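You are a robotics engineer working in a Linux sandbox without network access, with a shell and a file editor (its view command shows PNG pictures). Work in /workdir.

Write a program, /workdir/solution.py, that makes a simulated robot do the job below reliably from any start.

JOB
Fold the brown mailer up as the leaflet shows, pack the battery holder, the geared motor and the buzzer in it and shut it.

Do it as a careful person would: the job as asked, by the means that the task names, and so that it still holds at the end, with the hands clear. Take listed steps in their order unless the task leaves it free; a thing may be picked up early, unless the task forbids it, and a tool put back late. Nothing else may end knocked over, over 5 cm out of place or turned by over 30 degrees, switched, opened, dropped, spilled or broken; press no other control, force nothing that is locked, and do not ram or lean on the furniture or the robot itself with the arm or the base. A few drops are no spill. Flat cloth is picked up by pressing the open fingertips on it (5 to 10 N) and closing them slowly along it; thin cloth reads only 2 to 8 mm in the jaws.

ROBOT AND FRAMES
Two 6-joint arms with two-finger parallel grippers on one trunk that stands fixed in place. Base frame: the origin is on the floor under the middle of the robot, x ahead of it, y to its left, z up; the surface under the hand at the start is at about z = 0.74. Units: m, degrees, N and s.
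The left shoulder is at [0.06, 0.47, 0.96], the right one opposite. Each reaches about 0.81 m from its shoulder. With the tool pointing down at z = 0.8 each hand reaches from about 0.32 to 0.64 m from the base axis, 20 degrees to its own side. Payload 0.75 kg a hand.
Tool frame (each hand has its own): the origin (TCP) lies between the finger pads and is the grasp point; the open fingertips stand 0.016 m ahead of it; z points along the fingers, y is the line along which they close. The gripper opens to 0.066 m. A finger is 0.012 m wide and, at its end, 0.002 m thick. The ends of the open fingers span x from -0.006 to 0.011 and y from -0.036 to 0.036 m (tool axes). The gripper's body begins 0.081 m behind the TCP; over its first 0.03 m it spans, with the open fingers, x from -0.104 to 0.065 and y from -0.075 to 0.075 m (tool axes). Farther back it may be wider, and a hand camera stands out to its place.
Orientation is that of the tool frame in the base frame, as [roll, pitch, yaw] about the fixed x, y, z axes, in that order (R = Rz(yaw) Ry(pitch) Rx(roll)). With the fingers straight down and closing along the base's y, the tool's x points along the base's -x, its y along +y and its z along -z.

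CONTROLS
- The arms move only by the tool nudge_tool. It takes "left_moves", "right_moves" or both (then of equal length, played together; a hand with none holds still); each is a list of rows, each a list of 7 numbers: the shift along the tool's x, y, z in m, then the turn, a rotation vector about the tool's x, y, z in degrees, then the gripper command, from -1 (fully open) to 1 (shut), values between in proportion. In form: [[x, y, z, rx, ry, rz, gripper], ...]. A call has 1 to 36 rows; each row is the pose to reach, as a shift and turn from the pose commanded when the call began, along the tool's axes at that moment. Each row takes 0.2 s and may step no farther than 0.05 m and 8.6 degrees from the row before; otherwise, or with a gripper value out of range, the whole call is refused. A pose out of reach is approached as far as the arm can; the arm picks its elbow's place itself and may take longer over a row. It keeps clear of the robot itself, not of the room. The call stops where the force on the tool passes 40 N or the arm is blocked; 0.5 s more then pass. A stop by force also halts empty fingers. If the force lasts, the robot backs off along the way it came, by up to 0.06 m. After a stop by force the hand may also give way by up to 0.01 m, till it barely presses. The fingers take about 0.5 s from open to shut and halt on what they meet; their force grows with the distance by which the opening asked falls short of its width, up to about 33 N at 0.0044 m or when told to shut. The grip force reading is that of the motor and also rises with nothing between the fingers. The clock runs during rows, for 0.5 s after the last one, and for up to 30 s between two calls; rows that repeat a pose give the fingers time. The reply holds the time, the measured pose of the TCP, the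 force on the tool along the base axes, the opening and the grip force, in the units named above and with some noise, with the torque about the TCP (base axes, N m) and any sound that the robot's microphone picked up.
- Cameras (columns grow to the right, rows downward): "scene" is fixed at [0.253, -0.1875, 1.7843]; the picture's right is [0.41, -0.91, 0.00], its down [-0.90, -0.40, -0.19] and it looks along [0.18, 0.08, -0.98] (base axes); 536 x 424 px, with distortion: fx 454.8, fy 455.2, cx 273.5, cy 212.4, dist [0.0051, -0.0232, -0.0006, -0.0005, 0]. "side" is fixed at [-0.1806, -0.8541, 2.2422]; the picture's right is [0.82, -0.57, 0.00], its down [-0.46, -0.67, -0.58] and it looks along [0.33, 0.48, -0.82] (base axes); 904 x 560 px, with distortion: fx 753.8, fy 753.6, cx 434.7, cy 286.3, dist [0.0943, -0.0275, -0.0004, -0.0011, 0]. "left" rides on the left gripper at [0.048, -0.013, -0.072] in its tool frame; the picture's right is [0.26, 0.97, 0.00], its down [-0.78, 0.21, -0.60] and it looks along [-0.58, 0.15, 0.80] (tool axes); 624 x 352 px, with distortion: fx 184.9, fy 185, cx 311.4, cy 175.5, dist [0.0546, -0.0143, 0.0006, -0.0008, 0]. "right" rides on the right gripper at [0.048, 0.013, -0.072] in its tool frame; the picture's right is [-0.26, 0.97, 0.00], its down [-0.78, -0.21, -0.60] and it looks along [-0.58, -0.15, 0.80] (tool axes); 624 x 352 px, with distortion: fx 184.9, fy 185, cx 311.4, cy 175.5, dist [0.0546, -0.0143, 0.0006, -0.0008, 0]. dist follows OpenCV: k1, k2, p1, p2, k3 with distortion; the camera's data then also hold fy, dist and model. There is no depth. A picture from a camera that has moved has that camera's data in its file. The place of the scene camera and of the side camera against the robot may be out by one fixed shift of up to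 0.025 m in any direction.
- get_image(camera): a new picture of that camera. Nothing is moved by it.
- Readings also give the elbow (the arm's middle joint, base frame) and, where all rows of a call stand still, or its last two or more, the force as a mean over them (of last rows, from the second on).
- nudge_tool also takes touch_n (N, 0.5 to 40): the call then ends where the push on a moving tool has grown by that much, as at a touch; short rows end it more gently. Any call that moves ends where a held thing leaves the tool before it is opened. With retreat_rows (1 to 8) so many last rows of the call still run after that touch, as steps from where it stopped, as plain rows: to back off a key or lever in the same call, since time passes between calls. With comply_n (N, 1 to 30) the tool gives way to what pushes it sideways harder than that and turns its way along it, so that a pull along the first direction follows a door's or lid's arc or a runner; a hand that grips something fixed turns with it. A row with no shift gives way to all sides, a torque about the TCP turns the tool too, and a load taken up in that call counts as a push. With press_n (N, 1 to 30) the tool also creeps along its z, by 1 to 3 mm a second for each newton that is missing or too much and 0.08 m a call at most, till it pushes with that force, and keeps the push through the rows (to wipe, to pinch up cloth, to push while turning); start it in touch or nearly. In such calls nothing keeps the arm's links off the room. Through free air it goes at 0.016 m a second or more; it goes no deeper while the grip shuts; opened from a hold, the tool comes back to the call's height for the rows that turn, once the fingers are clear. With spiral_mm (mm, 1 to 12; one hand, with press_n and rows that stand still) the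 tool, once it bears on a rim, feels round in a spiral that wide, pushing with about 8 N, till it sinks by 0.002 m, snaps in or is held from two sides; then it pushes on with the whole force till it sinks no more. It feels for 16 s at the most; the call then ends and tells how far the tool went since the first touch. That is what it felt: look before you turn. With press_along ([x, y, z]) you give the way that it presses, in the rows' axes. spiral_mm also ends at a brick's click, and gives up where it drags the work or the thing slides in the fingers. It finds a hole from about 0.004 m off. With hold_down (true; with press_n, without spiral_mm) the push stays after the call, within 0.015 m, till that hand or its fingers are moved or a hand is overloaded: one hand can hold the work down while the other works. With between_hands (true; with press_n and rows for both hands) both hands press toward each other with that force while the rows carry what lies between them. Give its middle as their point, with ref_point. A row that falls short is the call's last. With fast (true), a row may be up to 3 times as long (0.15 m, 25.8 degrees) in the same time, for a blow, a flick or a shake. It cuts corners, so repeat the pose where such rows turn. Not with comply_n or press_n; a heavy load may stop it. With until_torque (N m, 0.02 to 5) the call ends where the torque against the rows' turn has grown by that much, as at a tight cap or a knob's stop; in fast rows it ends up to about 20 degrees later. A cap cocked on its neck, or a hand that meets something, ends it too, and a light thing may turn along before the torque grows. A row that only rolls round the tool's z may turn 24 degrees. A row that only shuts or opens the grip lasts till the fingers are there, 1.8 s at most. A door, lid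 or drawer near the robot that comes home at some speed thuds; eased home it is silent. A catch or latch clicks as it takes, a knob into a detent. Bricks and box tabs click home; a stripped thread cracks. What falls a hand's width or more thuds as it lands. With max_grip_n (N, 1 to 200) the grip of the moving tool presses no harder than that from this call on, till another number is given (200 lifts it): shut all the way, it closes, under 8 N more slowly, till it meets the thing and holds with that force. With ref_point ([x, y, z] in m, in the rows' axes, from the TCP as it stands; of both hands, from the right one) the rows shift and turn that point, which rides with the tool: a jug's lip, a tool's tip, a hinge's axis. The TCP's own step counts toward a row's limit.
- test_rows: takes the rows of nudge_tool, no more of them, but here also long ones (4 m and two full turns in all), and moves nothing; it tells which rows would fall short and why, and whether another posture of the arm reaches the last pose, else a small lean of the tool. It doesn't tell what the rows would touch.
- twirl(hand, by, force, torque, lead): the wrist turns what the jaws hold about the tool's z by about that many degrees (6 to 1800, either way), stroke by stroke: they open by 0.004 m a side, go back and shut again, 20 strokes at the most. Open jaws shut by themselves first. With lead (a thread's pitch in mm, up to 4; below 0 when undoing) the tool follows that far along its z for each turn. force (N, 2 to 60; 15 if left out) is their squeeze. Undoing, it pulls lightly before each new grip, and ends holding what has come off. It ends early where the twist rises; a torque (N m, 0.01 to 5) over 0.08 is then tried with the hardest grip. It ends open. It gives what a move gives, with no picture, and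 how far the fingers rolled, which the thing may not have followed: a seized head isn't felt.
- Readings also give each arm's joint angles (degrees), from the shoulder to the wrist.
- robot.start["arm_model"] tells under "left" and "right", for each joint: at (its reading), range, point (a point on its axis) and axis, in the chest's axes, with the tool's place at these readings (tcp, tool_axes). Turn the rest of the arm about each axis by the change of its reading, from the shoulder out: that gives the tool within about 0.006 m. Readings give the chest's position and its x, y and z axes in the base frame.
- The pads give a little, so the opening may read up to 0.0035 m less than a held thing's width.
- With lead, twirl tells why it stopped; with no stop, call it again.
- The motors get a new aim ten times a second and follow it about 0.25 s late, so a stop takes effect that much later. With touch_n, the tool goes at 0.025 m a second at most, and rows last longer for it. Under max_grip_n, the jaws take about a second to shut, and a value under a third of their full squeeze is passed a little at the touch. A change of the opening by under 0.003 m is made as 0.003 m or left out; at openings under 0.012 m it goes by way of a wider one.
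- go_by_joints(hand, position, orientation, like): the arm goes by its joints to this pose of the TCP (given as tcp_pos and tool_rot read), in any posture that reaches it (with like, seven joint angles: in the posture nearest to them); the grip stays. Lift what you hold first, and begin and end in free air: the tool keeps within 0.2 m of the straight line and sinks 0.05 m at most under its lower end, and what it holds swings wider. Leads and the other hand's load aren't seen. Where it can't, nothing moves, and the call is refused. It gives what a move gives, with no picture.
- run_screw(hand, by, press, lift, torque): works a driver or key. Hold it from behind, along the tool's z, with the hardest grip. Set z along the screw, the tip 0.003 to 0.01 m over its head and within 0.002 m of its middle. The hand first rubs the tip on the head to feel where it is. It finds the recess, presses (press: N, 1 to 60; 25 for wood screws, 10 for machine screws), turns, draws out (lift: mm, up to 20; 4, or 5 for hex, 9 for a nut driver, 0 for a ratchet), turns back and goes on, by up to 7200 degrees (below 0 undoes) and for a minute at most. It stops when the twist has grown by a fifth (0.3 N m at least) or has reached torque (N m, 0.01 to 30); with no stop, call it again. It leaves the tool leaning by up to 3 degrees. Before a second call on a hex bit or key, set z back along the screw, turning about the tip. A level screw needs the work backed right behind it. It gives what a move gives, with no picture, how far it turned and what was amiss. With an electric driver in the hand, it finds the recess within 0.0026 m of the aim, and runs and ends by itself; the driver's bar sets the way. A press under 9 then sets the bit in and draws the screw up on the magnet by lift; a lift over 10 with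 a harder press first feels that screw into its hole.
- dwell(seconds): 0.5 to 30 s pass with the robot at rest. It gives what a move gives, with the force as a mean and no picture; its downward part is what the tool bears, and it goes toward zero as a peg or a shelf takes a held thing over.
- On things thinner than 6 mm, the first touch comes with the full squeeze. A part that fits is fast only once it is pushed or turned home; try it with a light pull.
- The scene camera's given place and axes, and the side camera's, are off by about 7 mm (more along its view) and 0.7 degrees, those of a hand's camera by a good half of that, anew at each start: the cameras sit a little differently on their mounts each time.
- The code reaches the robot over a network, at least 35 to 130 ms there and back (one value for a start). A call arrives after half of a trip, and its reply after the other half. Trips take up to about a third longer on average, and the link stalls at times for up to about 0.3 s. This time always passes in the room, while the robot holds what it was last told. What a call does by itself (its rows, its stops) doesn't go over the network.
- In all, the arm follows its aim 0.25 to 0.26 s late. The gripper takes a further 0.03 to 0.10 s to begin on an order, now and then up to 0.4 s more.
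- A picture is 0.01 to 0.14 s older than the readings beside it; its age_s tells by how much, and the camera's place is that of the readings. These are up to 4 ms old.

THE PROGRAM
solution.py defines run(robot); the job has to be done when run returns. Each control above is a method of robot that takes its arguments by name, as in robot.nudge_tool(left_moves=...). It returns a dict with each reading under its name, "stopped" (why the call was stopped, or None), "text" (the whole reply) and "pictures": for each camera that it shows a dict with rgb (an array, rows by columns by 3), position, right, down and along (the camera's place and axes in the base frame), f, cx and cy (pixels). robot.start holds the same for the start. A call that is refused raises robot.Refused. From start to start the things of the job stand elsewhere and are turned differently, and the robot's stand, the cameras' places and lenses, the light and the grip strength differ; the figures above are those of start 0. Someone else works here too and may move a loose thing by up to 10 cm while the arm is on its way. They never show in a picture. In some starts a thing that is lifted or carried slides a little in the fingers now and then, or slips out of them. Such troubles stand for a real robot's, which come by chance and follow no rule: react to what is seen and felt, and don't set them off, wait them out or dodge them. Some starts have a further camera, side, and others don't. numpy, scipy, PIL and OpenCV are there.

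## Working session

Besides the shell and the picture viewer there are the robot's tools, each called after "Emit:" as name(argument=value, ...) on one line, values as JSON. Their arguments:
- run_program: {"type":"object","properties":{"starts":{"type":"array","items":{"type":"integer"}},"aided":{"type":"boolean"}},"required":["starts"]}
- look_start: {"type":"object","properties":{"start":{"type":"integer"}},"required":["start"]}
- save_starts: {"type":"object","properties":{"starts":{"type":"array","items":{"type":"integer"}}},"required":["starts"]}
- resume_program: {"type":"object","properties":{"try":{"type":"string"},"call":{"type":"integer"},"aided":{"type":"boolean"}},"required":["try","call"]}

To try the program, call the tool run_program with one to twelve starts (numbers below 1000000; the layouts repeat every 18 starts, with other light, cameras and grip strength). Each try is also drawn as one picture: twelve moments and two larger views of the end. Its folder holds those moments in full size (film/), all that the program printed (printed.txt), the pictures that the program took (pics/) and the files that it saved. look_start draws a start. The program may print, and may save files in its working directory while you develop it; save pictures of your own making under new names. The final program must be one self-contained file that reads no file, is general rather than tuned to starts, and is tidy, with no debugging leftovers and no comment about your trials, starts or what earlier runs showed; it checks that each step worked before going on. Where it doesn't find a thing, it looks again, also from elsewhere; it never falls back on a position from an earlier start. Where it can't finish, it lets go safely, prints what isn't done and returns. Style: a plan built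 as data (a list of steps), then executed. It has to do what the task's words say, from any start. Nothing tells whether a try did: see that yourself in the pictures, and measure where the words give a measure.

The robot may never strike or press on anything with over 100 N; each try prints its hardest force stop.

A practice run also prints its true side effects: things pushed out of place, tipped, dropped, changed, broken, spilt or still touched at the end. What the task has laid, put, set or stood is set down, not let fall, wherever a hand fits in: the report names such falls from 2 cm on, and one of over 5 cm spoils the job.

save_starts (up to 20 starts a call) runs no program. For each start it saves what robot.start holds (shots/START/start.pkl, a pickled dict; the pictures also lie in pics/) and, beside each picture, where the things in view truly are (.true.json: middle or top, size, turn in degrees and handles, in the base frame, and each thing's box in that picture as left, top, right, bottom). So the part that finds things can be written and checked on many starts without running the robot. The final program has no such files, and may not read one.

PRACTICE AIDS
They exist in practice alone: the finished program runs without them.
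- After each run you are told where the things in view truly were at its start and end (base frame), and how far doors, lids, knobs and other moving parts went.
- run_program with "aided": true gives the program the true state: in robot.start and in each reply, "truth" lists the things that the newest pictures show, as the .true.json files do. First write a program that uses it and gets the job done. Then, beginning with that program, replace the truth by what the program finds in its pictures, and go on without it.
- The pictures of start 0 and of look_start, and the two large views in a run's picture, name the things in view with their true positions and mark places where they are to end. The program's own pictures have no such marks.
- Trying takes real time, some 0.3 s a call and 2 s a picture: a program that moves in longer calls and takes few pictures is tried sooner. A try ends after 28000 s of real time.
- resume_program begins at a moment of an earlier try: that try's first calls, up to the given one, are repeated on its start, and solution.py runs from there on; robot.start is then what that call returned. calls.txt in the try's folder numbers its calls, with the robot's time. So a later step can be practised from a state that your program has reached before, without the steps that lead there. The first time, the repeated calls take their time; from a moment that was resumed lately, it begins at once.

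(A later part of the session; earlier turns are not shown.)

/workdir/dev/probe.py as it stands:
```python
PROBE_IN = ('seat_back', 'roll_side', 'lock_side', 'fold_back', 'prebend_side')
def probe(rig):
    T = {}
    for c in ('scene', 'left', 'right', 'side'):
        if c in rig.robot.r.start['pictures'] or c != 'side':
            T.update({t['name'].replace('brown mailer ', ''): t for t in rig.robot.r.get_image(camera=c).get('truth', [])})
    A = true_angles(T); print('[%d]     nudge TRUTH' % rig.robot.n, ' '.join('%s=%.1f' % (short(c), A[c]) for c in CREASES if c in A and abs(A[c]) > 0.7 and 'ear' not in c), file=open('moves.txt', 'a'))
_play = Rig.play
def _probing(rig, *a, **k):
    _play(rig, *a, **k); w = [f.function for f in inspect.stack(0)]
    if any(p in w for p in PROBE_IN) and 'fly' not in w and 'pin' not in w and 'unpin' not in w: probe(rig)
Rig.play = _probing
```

View /tmp/a.png

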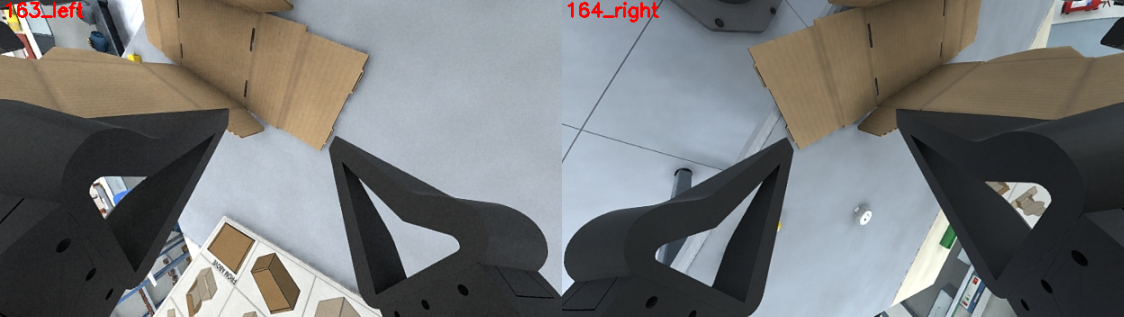

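```bash
cd /workdir && ls src dev && wc -l src/*.py
```

```text
dev:
all.py
arm.py
backs.py
blank.py
build.py
cal0.py
cam.py
card.py
clear.py
drv0.py
dry.py
dry2.py
dry3.py
ed.py
end.py
exp1.py
exp10.py
exp11.py
exp12.py
exp13.py
exp14.py
exp15.py
exp16.py
exp17.py
exp18.py
exp19.py
exp2.py
exp20.py
exp21.py
exp22.py
exp23.py
exp24.py
exp25.py
exp26.py
exp27.py
exp28.py
exp29.py
exp3.py
exp30.py
exp31.py
exp32.py
exp4.py
exp5.py
exp6.py
exp7.py
exp8.py
exp9.py
fing.py
fiterr.py
harness.py
kin.py
last.sh
lay.py
ld.py
lg.py
mc.py
mk.sh
mont.py
move.py
mv.sh
ops.py
ops0.py
ortho.py
ov.py
ph.sh
probe.py
pry.sh
regall.py
rs.py
side.py
slides.py
solution_069.py
spy.py
src_067
src_068
steps.py
stiff.py
things_eval.py
track.py
tt.py
util.py
v.py
x1.py
x2.py
x_back.py
x_crimp.py
x_rock1.py
x_sync.py
z.py

src:
00_head.py
10_card.py
20_view.py
30_fit.py
40_arm.py
50_survey.py
60_table.py
70_fold.py
80_pack.py
90_run.py
  110 src/00_head.py
   82 src/10_card.py
  179 src/20_view.py
  184 src/30_fit.py
  353 src/40_arm.py
  187 src/50_survey.py
  203 src/60_table.py
  340 src/70_fold.py
  173 src/80_pack.py
   83 src/90_run.py
 1894 total
```

```bash
cd /workdir && cat src/70_fold.py
```

```text
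# ---------------------------------------------------------------- holding the box

def post(rig, hand, x_hint=-EY):
    """Where a hand waits beside the box, with its camera on it; it waits higher if the lid points its way."""
    if -OWN[hand] * rig.B[1, 1] > 0.7:
        return stop(hand, squared(rig.B), [0.33, 0, 0.27], inward(65), x_hint, OPEN)
    return stop(hand, squared(rig.B), [0.24, 0, 0.11], inward(50), x_hint, OPEN)


def watch(rig):
    rig.fly({hand: post(rig, hand) for hand in HANDS})
    see(rig)


def pin(rig, hand, X, Y, dip, x_hint=-EY, width=0.0):
    """Holds the card down on the table with the fingertips."""
    def at(height, force=0):
        return stop(hand, squared(rig.B), [X, Y, height], inward(dip), x_hint, width, push=-force * EZ)

    rig.fly({hand: at(0.05)})
    confirm(rig)
    rig.go(hand, at(0.012), 0.02)
    rig.go(hand, [at(0.0045), at(0.0038, 23)], 0.004)
    confirm(rig, OTHER[hand])


def pin_side(rig, hand):
    """Pins a flat side panel with both fingertips, so that the box cannot turn."""
    rig.fly({hand: post(rig, hand, EX)})
    pin(rig, hand, 0.158, 0, 46, EX, OPEN)


def unpin(rig, hand, height=0.05):
    rig.leave(hand, [rig.arms[hand].shifted(up * EZ) for up in (0.001, height)])


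def on_front(hand, B, X, dip, width=0.0, height=0.038, wall=90, lift=0.0, force=0.0):
    """The fingers astride the front wall, which stands at the angle wall."""
    upward = np.array([0, -cosd(wall), sind(wall)])
    return stop(hand, B, [X, -WALL_Y, MID + lift] + height * upward, -sind(dip) * upward - cosd(dip) * EX, EX, width,
                push=-force * EZ)


def take_front(rig, hand, at, squeeze):
    """Grips the front wall from above; at gives the hand's stops for a place of the box."""
    rig.fly({hand: at(rig.B, width=0.04, height=0.09)})
    confirm(rig, OTHER[hand])
    rig.go(hand, at(rig.B, width=0.04), 0.015)
    rig.settle(hand)
    rig.carry(hand, [at(rig.B)] * 4, max_grip_n=squeeze)


def leave_front(rig, hand, at, B):
    rig.leave(hand, [at(B), *[at(B, width=0.03)] * 2, at(B, width=0.03, height=0.09)], 0.02, max_grip_n=200)


# ---------------------------------------------------------------- the front and back walls

def ray(angle):
    return np.array([cosd(angle), 0, sind(angle)])


def scooping(hand, W, X, Y, height):
    """The lower of the open fingers close over the table, to slide under a raised edge."""
    return stop(hand, W, [X, Y, height], inward(40), width=OPEN, finger=EX)


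def under_flap(hand, W, crease, length, Y, angle, dip, depth, force, width):
    """The lower finger behind a flap that stands at this angle, its tip by depth within the flap's edge."""
    tip = [crease, Y, MID] + length * ray(angle) - depth * ray(max(angle, dip - 6)) - 0.0028 * ray(angle + 90)
    return stop(hand, W, tip, inward(dip), width=width, finger=EX, push=force * ray(angle + 90))


def pry_tuck(rig):
    """Levers the tuck up, one fingertip on the lid and one at the edge, so that a finger can get under it."""
    def at(lean, width, force=0, up=0.0):
        return stop(hand, squared(rig.B), [TUCK_Y - 0.002, 0, 2 * MID + up], inward(88.3 + lean), width=0.064,
                    finger=-EX, push=force * inward(79 if lean else 90))._replace(width=width)

    hand = lid_side(rig)
    rig.fly({hand: at(0, OPEN, up=0.05)})
    confirm(rig, hand)
    rig.go(hand, at(0, OPEN, up=0.012), 0.02)
    rig.go(hand, at(0, OPEN, up=0.004), 0.004)
    rig.settle(hand, 0.0005, 3)
    rig.go(hand, [at(0, OPEN), at(0, OPEN, 26)], 0.003)
    rig.expect({'tuck': 9})
    for lean, squeeze in ((0, 13), (3, 13), (6, 17), (10, 17), (16, 19), (34, 21)):
        rig.go(hand, at(lean, 0, 26), 0.004, max_grip_n=squeeze)
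        if rig.arms[hand].width < 0.05:
            break
    eased = partial(at, lean / 3)
    rig.leave(hand, [eased(0, 16), eased(OPEN, 10), eased(OPEN), eased(OPEN, up=0.04)], 0.01)
    see(rig)


def raise_back(rig):
    """Carries the tuck's edge up and over, so that the lid levers the back wall off the table."""
    def carrying(angle, force):
        dip, depth = np.interp(angle, [0, 30, 110], [40, 26, 20]), np.interp(angle, [30, 70], [0.019, 0.03])
        return under_flap(hand, W, WALL_Y, TUCK_END - WALL_Y, 0, angle, dip, depth, force, OPEN)

    hand = lid_side(rig)
    pin(rig, OTHER[hand], 0.015, 0, 58)
    W = squared(rig.B)
    rig.fly({hand: scooping(hand, W, 0.335, 0, 0.025)})
    rig.go(hand, scooping(hand, W, 0.312, 0, 0.0025), 0.02)
    rig.settle(hand)
    rig.go(hand, scooping(hand, W, 0.286, 0, 0.0025))
    rig.expect({'back': 52, 'lid': 1, 'tuck': 12})
    rig.go(hand, [carrying(angle, 1.7) for angle in range(6, 111, 8)], 0.015)
    rig.wait(8)
    rig.go(hand, [carrying(angle, 0) for angle in range(102, 39, -10)], 0.025)
    unpin(rig, OTHER[hand])
    rig.fly({hand: rig.arms[hand].shifted(0.09 * rig.B[:3, 1])})
    watch(rig)


def fold_front(rig):
    """Rocks the box back by its lid, gets a finger under the front wall and folds that over."""
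    def on_lid(length, angle):
        return stop(holder, squared(rig.B), WALL_Y * EX + length * ray(slope + angle), inward(95))

    def folding(angle, force):
        dip, width = np.interp(angle, [15, 90, 150], [40, 28, 30]), np.interp(angle, [30, 90], [OPEN, 0.03])
        return under_flap(hand, squared(rig.B), WALL_Y, WALL_HEIGHT, -0.04, angle, dip, 0.018, force, width)

    def low(X, height):
        return scooping(hand, squared(rig.B), X, -0.04, height)

    holder = lid_side(rig)
    hand = OTHER[holder]
    slope = rig.angles['back'] + 0.72 * rig.angles['lid']
    rig.fly({hand: [low(0.2, 0.09), low(0.18, 0.02)], holder: [on_lid(0.28, 12), on_lid(0.22, 9)]})
    confirm(rig)
    rig.go(holder, on_lid(0.22, -9), 0.008)
    rig.go(hand, [low(0.145, 0.005), low(0.108, 0.005)])
    rig.go(holder, on_lid(0.22, 9))
    rig.angles['front'] = 11
    pin(rig, holder, 0.011, 0.014, 76)
    rig.expect({'front': 87})
    rig.go(hand, [folding(angle, 6) for angle in range(15, 151, 15)], 0.006)
    rig.wait(30)
    rig.leave(hand, [folding(angle, 0) for angle in range(135, 74, -15)] + [low(0.16, 0.07)], 0.012)
    unpin(rig, holder, 0.16)
    rig.fly({holder: rig.arms[holder].shifted(0.04 * (EZ + rig.B[:3, 1]))})
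    watch(rig)


def carry_to_bench(rig):
    """Lifts the box by its front wall and sets it down with the lid away from the robot."""
    hand = OTHER[lid_side(rig)]
    at = partial(on_front, hand, X=0, dip=90, wall=rig.angles['front'])
    rig.fly({hand: stop(hand, squared(rig.B), [0.16, -0.04, 0.12], -EZ, width=0.04)})
    take_front(rig, hand, at, 20)
    rig.carry(hand, [at(between(rig.B, rig.bench, share), lift=0.012) for share in np.linspace(0, 1, 5)], 0.012)
    rig.B = rig.bench
    rig.go(hand, at(rig.B), 0.005)
    leave_front(rig, hand, at, rig.B)
    rig.fly({hand: post(rig, hand, EX)})
    watch(rig)


def fold_back(rig):
    """Pushes the lid over from behind, close to the back wall, until that wall will stand upright."""
    def behind(angle, force=0, gap=0.0, out=0.0):
        X, Y, off, azimuth, dip = (np.interp(angle, [45, 95, 120, 145], values) for values in (
            (0.125, 0.09, 0.075, 0.075), (0.2, 0.154, 0.144, 0.144), (0.01, 0.004, 0.003, 0.003),
            (191, 205, 205, 195), (14, 12, 20, 30)))
        angles = {'back': angle, 'lid': np.interp(angle, [120, 146], [lid + 4, 2]) if force else lid}
        return stop(hand, rig.B, outside('lid', angles, X + out, Y, off + gap), way(azimuth, dip), -EZ,
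                    push=force * frames(angles)['lid'][:3, 2])

    hand = lid_hand(rig)
    pin_side(rig, OTHER[hand])
    first, lid = rig.angles['back'], rig.angles['lid']
    rig.fly({hand: [post(rig, hand, EX), behind(first, gap=0.012, out=0.07), behind(first, gap=0.012)]})
    rig.expect({'back': 84, 'lid': lid})
    rig.go(hand, [behind(angle, 4) for angle in np.linspace(first, 150, 11)[1:]], 0.012)
    rig.wait(30)
    rig.leave(hand, [behind(angle) for angle in range(130, 69, -15)] + [behind(70, out=0.09)], 0.02)
    unpin(rig, OTHER[hand])
    watch(rig)


# ---------------------------------------------------------------- the ears and the sides

EAR_FOLDED = 72


def sweep_flap(rig, hand, name, at, force):
    """Over-folds an upright flap with the side of the shut fingers; at gives their stop for each of its angles."""
    first = rig.angles[name]
    rig.fly({hand: [at(first, gap=0.013, out=0.05), at(first, gap=0.013)]})
    rig.expect({name: 92})
    rig.go(hand, [at(angle, force) for angle in np.linspace(first, 150, 13)[1:]], 0.008)
    rig.wait(30)
    rig.leave(hand, [at(angle) for angle in (135, 120, 100, 78)] + [at(78, out=0.07)], 0.02)


def finger_gap(angle):
    """How far the fingertips' middle stands off an upright flap that they touch."""
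    return np.interp(angle, [0, 30, 90, 150], [0.009, 0.005, 0.0005, 0.004])


def fold_ears(rig, hand):
    def at(wall, angle, force=0, gap=0.0, out=0.0):
        name = f'right {wall} ear'
        angles = {wall: rig.angles[wall], name: angle}
        Y, azimuth = (0.0705, 180 - 0.08 * angle) if wall == 'back' else (-0.0705, 186)
        tip = outside(name, angles, 0.138, Y, finger_gap(angle) + gap) + out * np.array([1, 0, 0.6])
        return stop(hand, rig.B, tip, way(azimuth, 38), push=force * frames(angles)[name][:3, 2])

    pin_side(rig, OTHER[hand])
    for wall in ('back', 'front'):
        if rig.angles[f'{hand} {wall} ear'] < EAR_FOLDED:
            sweep_flap(rig, hand, f'{hand} {wall} ear', partial(at, wall), 3)
    unpin(rig, OTHER[hand])
    watch(rig)


def on_inner(outer, top, inner, X, Y, gap=0.001):
    return outside('right inner', {'right outer': outer, 'right top': top, 'right inner': inner}, X, Y, gap)


def prebend_side(rig, hand):
    """With a finger under the side's end, stands the side up, bends its inner wall over, and lets it spring back."""
    def raising(angle):
        dip, width = np.interp(angle, [10, 96], [40, 28]), np.interp(angle, [30, 90], [OPEN, 0.04])
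        return under_flap(hand, rig.B, SIDE_X, SIDE_END - SIDE_X, -0.02, angle, dip, 0.025, 2, width)

    rig.expect({f'{hand} outer': 45, f'{hand} top': 35})
    rig.go(hand, [raising(angle) for angle in range(8, 97, 8)], 0.012)
    rig.go(hand, [stop(hand, rig.B, on_inner(90, roll / 2, roll / 2, 0.213, -0.02, 0.0015), inward(28), width=0.04,
                       finger=EX, push=3 * ray(180 + roll)) for roll in (30, 45, 60, 75, 85)], 0.008)
    rig.wait(5)
    rig.leave(hand, [stop(hand, rig.B, on_inner(outer, top, 0, 0.205, 0.004), inward(28))
                     for outer, top in ((90, 80), (90, 80), (70, 60), (48, 42), (30, 30))], 0.01)


def seat_back(rig, hand):
    """Nudges the back wall upright by the lid's wing, for the side can only close over an ear that stands square."""
    def at(X, Y):
        return stop(hand, rig.B, [X, Y, 0.125], inward(25))

    rig.go(hand, [at(0.23, 0.02), at(0.18, 0.117), at(0.125, 0.117)], 0.02)
    rig.go(hand, at(0.125, 0.047), 0.006)
    rig.leave(hand, [at(0.125, 0.09), at(0.17, 0.09), at(0.23, 0.02)])
    rig.expect({'back': 85})


def crimp_side(rig, hand):
    """Presses the standing side's narrow top flat, or its crease would later draw the tabs out of their slots."""
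    def at(height, force=0):
        return stop(hand, rig.B, [0.0885, 0.008, height], inward(28), width=0.021, finger=-EX, push=(-9, 0, -force))

    rig.go(hand, [at(0.082), at(0.07, 10), at(0.07, 24)], 0.004)
    rig.wait(18)
    rig.go(hand, at(0.082), 0.006)


def roll_side(rig, hand):
    """Rolls the inner wall over the ears and down, then squeezes and rocks it until its tabs find their slots."""
    def astride(outer, roll, gap=0.0, shut=False, lean=0, out=0.0):
        top = np.interp(roll, [0, 30, 105], [0, 20, 90])
        X, Y = np.interp(roll, [60, 180], [0.034, 0.054]), np.interp(roll, [60, 180], [0.004, 0.012])
        tip = on_inner(outer, top, roll - top, INNER_X + X, Y, 0.001 + gap)
        dip = np.interp(roll, [50, 90, 130, 160], [34, 56, 82, 96]) - lean
        width = 0.06 if outer < 90 else min((0.1008 + gap - tip[0]) / sind(dip) - 0.002, 0.064)
        skew = np.interp(dip, [55, 80], [0, 35])
        return stop(hand, rig.B, tip + out * EX + shut * width / 2 * way(0, 90 - dip),
                    cosd(skew) * inward(dip) + sind(skew) * EY, width=0.0 if shut else width, finger=-EX)

    rig.go(hand, [astride(28, 28), astride(45, 40)], 0.012)
    rig.expect({f'{hand} outer': 52, f'{hand} top': 60, f'{hand} inner': 50})
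    rig.go(hand, [astride(60, 45), astride(75, 50), astride(89.9, 54)], 0.006)
    crimp_side(rig, hand)
    rig.go(hand, [astride(90, roll) for roll in (65, 78, 90, 103, 116, 130, 145, 160, 166)], 0.006)
    rig.go(hand, [astride(90, 172, shut=True)] * 4, max_grip_n=200)
    for leans in ((8, 16, 0), (16, 0), (20, 0), (20, 0)):
        for lean in leans:
            rig.go(hand, [astride(90, 178, shut=True, lean=lean)] * 2)
        if rig.arms[hand].width < 0.011:
            break
    else:
        raise Trouble('the tabs did not find their slots')
    rig.expect({f'{hand} outer': 90, f'{hand} top': 78, f'{hand} inner': 102})
    rig.leave(hand, [astride(90, roll, gap=0.004) for roll in (172, 160, 145, 130, 110, 90, 70, 50)]
              + [astride(90, 50, gap=0.004, out=0.05)], 0.01)


def lock_side(rig, hand):
    """Presses on the side's top until the tabs have clicked home."""
    def at(X, height, force=0):
        return stop(hand, rig.B, [X, 0.004, height], inward(34), push=-force * EZ)

    rig.fly({hand: [at(0.125, 0.095), at(0.084, 0.085)]})
    for force in (24, 30):
        rig.go(hand, [at(0.084, 0.073), *[at(0.084, 0.071, force)] * 3], 0.005)
        if rig.clicks:
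            break
    rig.leave(hand, [at(0.084, 0.073), at(0.084, 0.085), at(0.16, 0.1)])
    if not rig.clicks:
        raise Trouble('the tabs did not click home')
    locked = {f'{hand} {name}': angle for name, angle in
              (('front ear', 90), ('back ear', 90), ('outer', 90), ('top', 88), ('inner', 92))}
    locked.update(front=89.5, back=89, lid=0.5)
    rig.angles.update(locked)
    rig.locked |= set(locked)
    rig.unsure, rig.clicks = [], 0


def fold_side(rig, hand):
    """One hand holds the box by its front wall, and lifts it to let the other under the flat side."""
    holder = OTHER[hand]
    at, low = partial(on_front, holder, X=0.04, dip=59, height=0.042), partial(scooping, hand, rig.bench, Y=-0.02)
    rig.fly({holder: post(rig, holder, EX)})
    take_front(rig, holder, at, 20)
    rig.carry(holder, [at(rig.B, lift=0.024), at(rig.bench, lift=0.024)], 0.008)
    rig.B = rig.bench
    rig.angles['front'] = 89
    lies_flat = rig.angles[f'{hand} outer'] < 25
    if lies_flat:
        rig.fly({hand: [low(0.28, height=0.03), low(0.275, height=0.012)]})
        rig.go(hand, [low(0.255, height=0.007), low(0.22, height=0.007)])
        rig.angles[f'{hand} outer'] += 6
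    rig.go(holder, [at(rig.bench), at(rig.bench, force=10)], 0.005)
    confirm(rig, hand)
    if lies_flat:
        prebend_side(rig, hand)
    if not rig.clicks:
        if f'{holder} inner' not in rig.locked:
            seat_back(rig, hand)
        roll_side(rig, hand)
    lock_side(rig, hand)
    leave_front(rig, holder, at, rig.bench)
    rig.fly({holder: post(rig, holder, EX)})
    watch(rig)
```

```bash
cd /workdir && cat dev/build.py && cat dev/spy.py && python3 dev/build.py spy && wc -l solution.py
```

```text
# build.py [spy [last=N] [resume=RUNPREFIX:STEP]]
import sys,glob,pickle,re
s=''.join(open(f).read() for f in sorted(glob.glob('/workdir/src/*.py')))
if sys.argv[1:]:
    o=dict(a.split('=') for a in sys.argv[2:]); res,first=None,0
    if 'resume' in o:
        r,first=o['resume'].split(':'); d=sorted(glob.glob('/workdir/runs/%s*'%r))[-1]; res='%s/ck%02d.pkl'%(d,int(first))
        print(d.split('/')[-1],re.findall(r'STEP %d .*'%int(first),open(d+'/log.txt').read()))
    s+=open('/workdir/dev/spy.py').read()+'RESUME, FIRST, LAST = %r, %d, %d\n'%(res,int(first),int(o.get('last',99)))
if sys.argv[1:]: s+='DROP = %d\n'%int(o.get('drop',0))
open('/workdir/solution.py','w').write(s); compile(s,'s','exec')
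if sys.argv[1:] and 'exp' in o:
    s+=open('/workdir/dev/probe.py').read()
    def sub(a,b):
        global s
        assert s.count(a)==1,(s.count(a),a); s=s.replace(a,b)
    for e in o['exp'].split(','):
        if e!='none': exec(open('/workdir/dev/x_%s.py'%e).read())
    open('/workdir/solution.py','w').write(s); compile(s,'s','exec')


# ======================================================================== dev harness (never in the final file)
import pickle, os, sys, types, inspect, traceback, time
np.set_printoptions(precision=1, suppress=True, linewidth=200)
def LOG(*a): print(*a, file=open('log.txt', 'a'))
def _where():
    skip = ('f', '_where', 'play', 'both', 'go', 'fly', 'take', 'look', 'execute', 'run', '_run', 'act', 'see', '<listcomp>', '<module>', '<lambda>', 'wait')
    fs = [f for f in inspect.stack(0) if f.frame.f_globals is globals() and f.function not in skip]
    return '<'.join('%s:%d' % (f.function, f.lineno) for f in fs)
def true_angles(T):
    ren = {'front wall': 'front', 'back wall': 'back', 'tuck flap': 'tuck'}
    return {ren.get(n, n.replace(' wall top', ' top').replace(' wall', '').replace(' lid wing', ' wing')): t['now'] for n, t in T.items() if 'now' in t}
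def short(n): return n if ' ' not in n else ''.join(w[0] for w in n.split()).upper()
class Spy:
    def __init__(s, robot, n=0): s.r = robot; s.n = n; s.start = robot.start; s.Refused = robot.Refused; s.truth = {}; s.rig = None; s.clock = 0
    def __getattr__(s, name):
        def f(**kw):
            try: r = getattr(s.r, name)(**kw)
            except s.Refused as e: LOG('   REFUSED', name, _where(), str(e)[:200]); s.n += COUNT_REFUSED; raise
            s.n += 1; s.clock = r.get('clock', s.clock)
            if name == 'get_image':
                pickle.dump((r['pictures'][kw['camera']], r.get('truth')), open('p%03d_%s.pkl' % (s.n, kw['camera']), 'wb'))
                s.truth.update({t['name'].replace('brown mailer ', ''): {**t, 'n': s.n} for t in r.get('truth', [])})
            line = '[%d] %.0fs %s %s' % (s.n, s.clock, kw.get('camera', name[:5]), _where())
            if name != 'get_image' and s.rig:
                for h, a in s.rig.arms.items():
                    if h + '_moves' in kw or name == 'dwell' or kw.get('hand') == h:
                        a.take(r); B = s.rig.B if s.rig.B is not None else np.eye(4); p = apply(inv(B) @ a.tool(), TIP); aim = apply(inv(B) @ a.tool(a.aim), TIP)
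                        line += ' | %s %s off%s F%s w%.1f' % (h[0], p * 1e3, (p - aim) * 1e3, np.round(np.array(r[h + '_ft_force']) @ B[:3, :3]).astype(int), a.width * 1e3)
            print(line, file=open('moves.txt', 'a')); print('[%d] %s' % (s.n, r['text']), file=open('texts.txt', 'a'))
            for l in r['text'].split('\n'):
                if any(w in l for w in ('sound', 'heard', 'click', 'short', 'reach', 'itself', 'stopped')): LOG('   [%d] %s: %s' % (s.n, _where(), l[:200]))
            return r
        return f
COUNT_REFUSED = 0
def _dump(obj, path):
    m = types.ModuleType(__name__); m.__dict__.update(globals()); sys.modules[__name__] = m; pickle.dump(obj, open(path, 'wb'))
def checkpoint(rig, name):
    spy = rig.robot; rig.robot = None; fm = {h: a.finger_marks for h, a in rig.arms.items()}
    for a in rig.arms.values(): a.finger_marks = []
    _dump((rig, spy.n), name + '.pkl'); rig.robot = spy
    for h, a in rig.arms.items(): a.finger_marks = fm[h]
class _U(pickle.Unpickler):
    def find_class(s, m, n): return globals()[n] if n in globals() and not m.startswith(('numpy', 'scipy')) else super().find_class(m, n)
def xyz(B): return '(%.3f %.3f %.1f)' % (*B[:2, 3], np.degrees(heading(B)))
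def true_place(rig, name):
    t = rig.robot.truth.get(name)
    return t and flat(*t.get('centre', t.get('top', t.get('middle')))[:2], np.radians(t['yaw']))
def versus(rig, name, T):
    P = true_place(rig, name)
    if P is None or rig.B is None: return ''
    if not hasattr(rig, 'G'): rig.G = rig.B @ inv(true_place(rig, 'brown mailer'))
    D = inv(rig.G @ P) @ T; tilt = rig.robot.truth[name].get('tilt', 0)
    return 'err(%.1f %.1f %.1f)' % (*D[:2, 3] * 1e3, np.degrees(heading(D))) + (' tilt%s' % tilt if tilt else '')
_see, _fit_card, _find_thing, _plan, _covered, _register = see, fit_card, find_thing, build_plan, contents, register
FITS = []
def fit_card(*a, **k): FITS.append(_fit_card(*a, **k)); return FITS[-1]
def see(rig, hands=HANDS):
    checkpoint(rig, 's%03d' % (rig.robot.n + 1)); had = getattr(rig, 'logged', {}); FITS.clear(); t0 = time.process_time()
    try: _see(rig, hands)
    finally:
        T = true_angles(rig.robot.truth); n = rig.robot.n
        show = [c for c in CREASES if abs(rig.angles[c] - had.get(c, (0, 0))[0]) > 2.5 or abs(T.get(c, 0) - had.get(c, (0, 0))[1]) > 2.5]
        rig.logged = {**had, **{c: (rig.angles[c], T.get(c, 0)) for c in show}}
        LOG(' [%d] %s' % (n - len(hands), _where().split('<')[-1]), xyz(rig.B), versus(rig, 'brown mailer', rig.B), ','.join('%d/%d' % (f.good.sum(), f.expected.sum()) for f in FITS),
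            ' '.join('%s=%.0f' % (short(c), rig.angles[c]) + ('(%.0f)' % T[c] if c in T else '') for c in show))
def register(view, B, shake):
    f = _register(view, B, shake); D = log6(inv(B) @ f.cameras[0] @ inv(view.T) @ B); print('[%d] reg %d/%d' % (RIG.robot.n, f.good.sum(), f.expected.sum()), D[:3] * 1e3, np.degrees(D[3:]), file=open('moves.txt', 'a')); return f
def find_thing(view, name, window=WORKSPACE):
    T, s = _find_thing(view, name, window); LOG(' [%d] %s %.2f' % (RIG.robot.n, name, s), xyz(T), versus(RIG, name, T)); return T, s
def contents(*a):
    c = _covered(*a); LOG(' [%d] covered %d' % (RIG.robot.n, 4 * len(c))); return c
_carry = Rig.carry; DROPS = {}; COUNT = {}
def _dropping(rig, hand, stops, step=0.01, **kw):
    k = COUNT[NOW] = COUNT.get(NOW, -1) + 1
    if (NOW, k) in DROPS:
        arm = rig.arms[hand]; rows = arm.rows(stops, step); rows = rows[:1 + int(DROPS[NOW, k] * len(rows))]; wide = rows[-1].copy(); wide[6] = min(arm.width + 0.012, OPEN)
        rig.play({hand: np.r_[rows, [wide] * 3, [rows[-1]] * 5]}); stops = arm.shifted(np.zeros(3))
        LOG('   DROPPED [%d] at' % rig.robot.n, apply(inv(rig.B) @ arm.tool(), TIP) * 1e3)
    return _carry(rig, hand, stops, step, **kw)
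Rig.carry = _dropping
class Enough(BaseException): pass
def build_plan():
    def wrap(i, step):
        def act(rig):
            global NOW; NOW = i
            if i > LAST: checkpoint(rig, 'ck%02d' % i); LOG('STEP', i, 'call', rig.robot.n, '(not run)'); raise Enough
            first = not os.path.exists('ck%02d.pkl' % i)
            if first: checkpoint(rig, 'ck%02d' % i)
            LOG('STEP' if first else 'AGAIN', i, step.what, 'call', rig.robot.n, 't=%.0f' % rig.robot.clock)
            try: step.act(rig)
            except Trouble as e: LOG('   TROUBLE [%d]' % rig.robot.n, str(e)[:150], ['%s:%d' % (f.name, f.lineno) for f in traceback.extract_tb(e.__traceback__)][1:4]); raise
            if i == 0: LOG('  ', xyz(rig.B), versus(rig, 'brown mailer', rig.B), *('%s %s' % (h, np.degrees(a.flaws[12:])) for h, a in rig.arms.items()))
            if i == 1: LOG('  ', xyz(rig.sideways), xyz(rig.bench), np.round(rig.table, 2).tolist())
        return step._replace(act=act)
    return [wrap(i, step) for i, step in enumerate(_plan())][FIRST:]
def run(robot):
    global RIG
    if RESUME: rig, n = _U(open(RESUME, 'rb')).load(); rig.robot = Spy(robot, n)
    else: rig = Rig(Spy(robot))
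    RIG = rig.robot.rig = rig
    if DROP:
        r = np.random.default_rng(int(1e4 * abs(sum(robot.start['left_joint angles']))) + DROP)
        for i in (13, 14, 15):
            if r.random() < 0.6: DROPS[i, 2] = r.random()
        if r.random() < 0.4: DROPS[7, 1] = r.random()
        if r.random() < 0.3: DROPS[11 + r.integers(2), 1] = r.random()
    try: undone = execute(rig, build_plan())
    except Enough: return
    withdraw(rig); rig.look('scene')
    LOG('END', [s.what for s in undone][:1], 'calls', rig.robot.n, 't=%.0f' % rig.robot.clock, ' '.join('%s=%.0f' % (short(c), a) for c, a in true_angles(rig.robot.truth).items()))
    print('Not done: ' + undone[0].what if undone else 'done')
2009 solution.py
```

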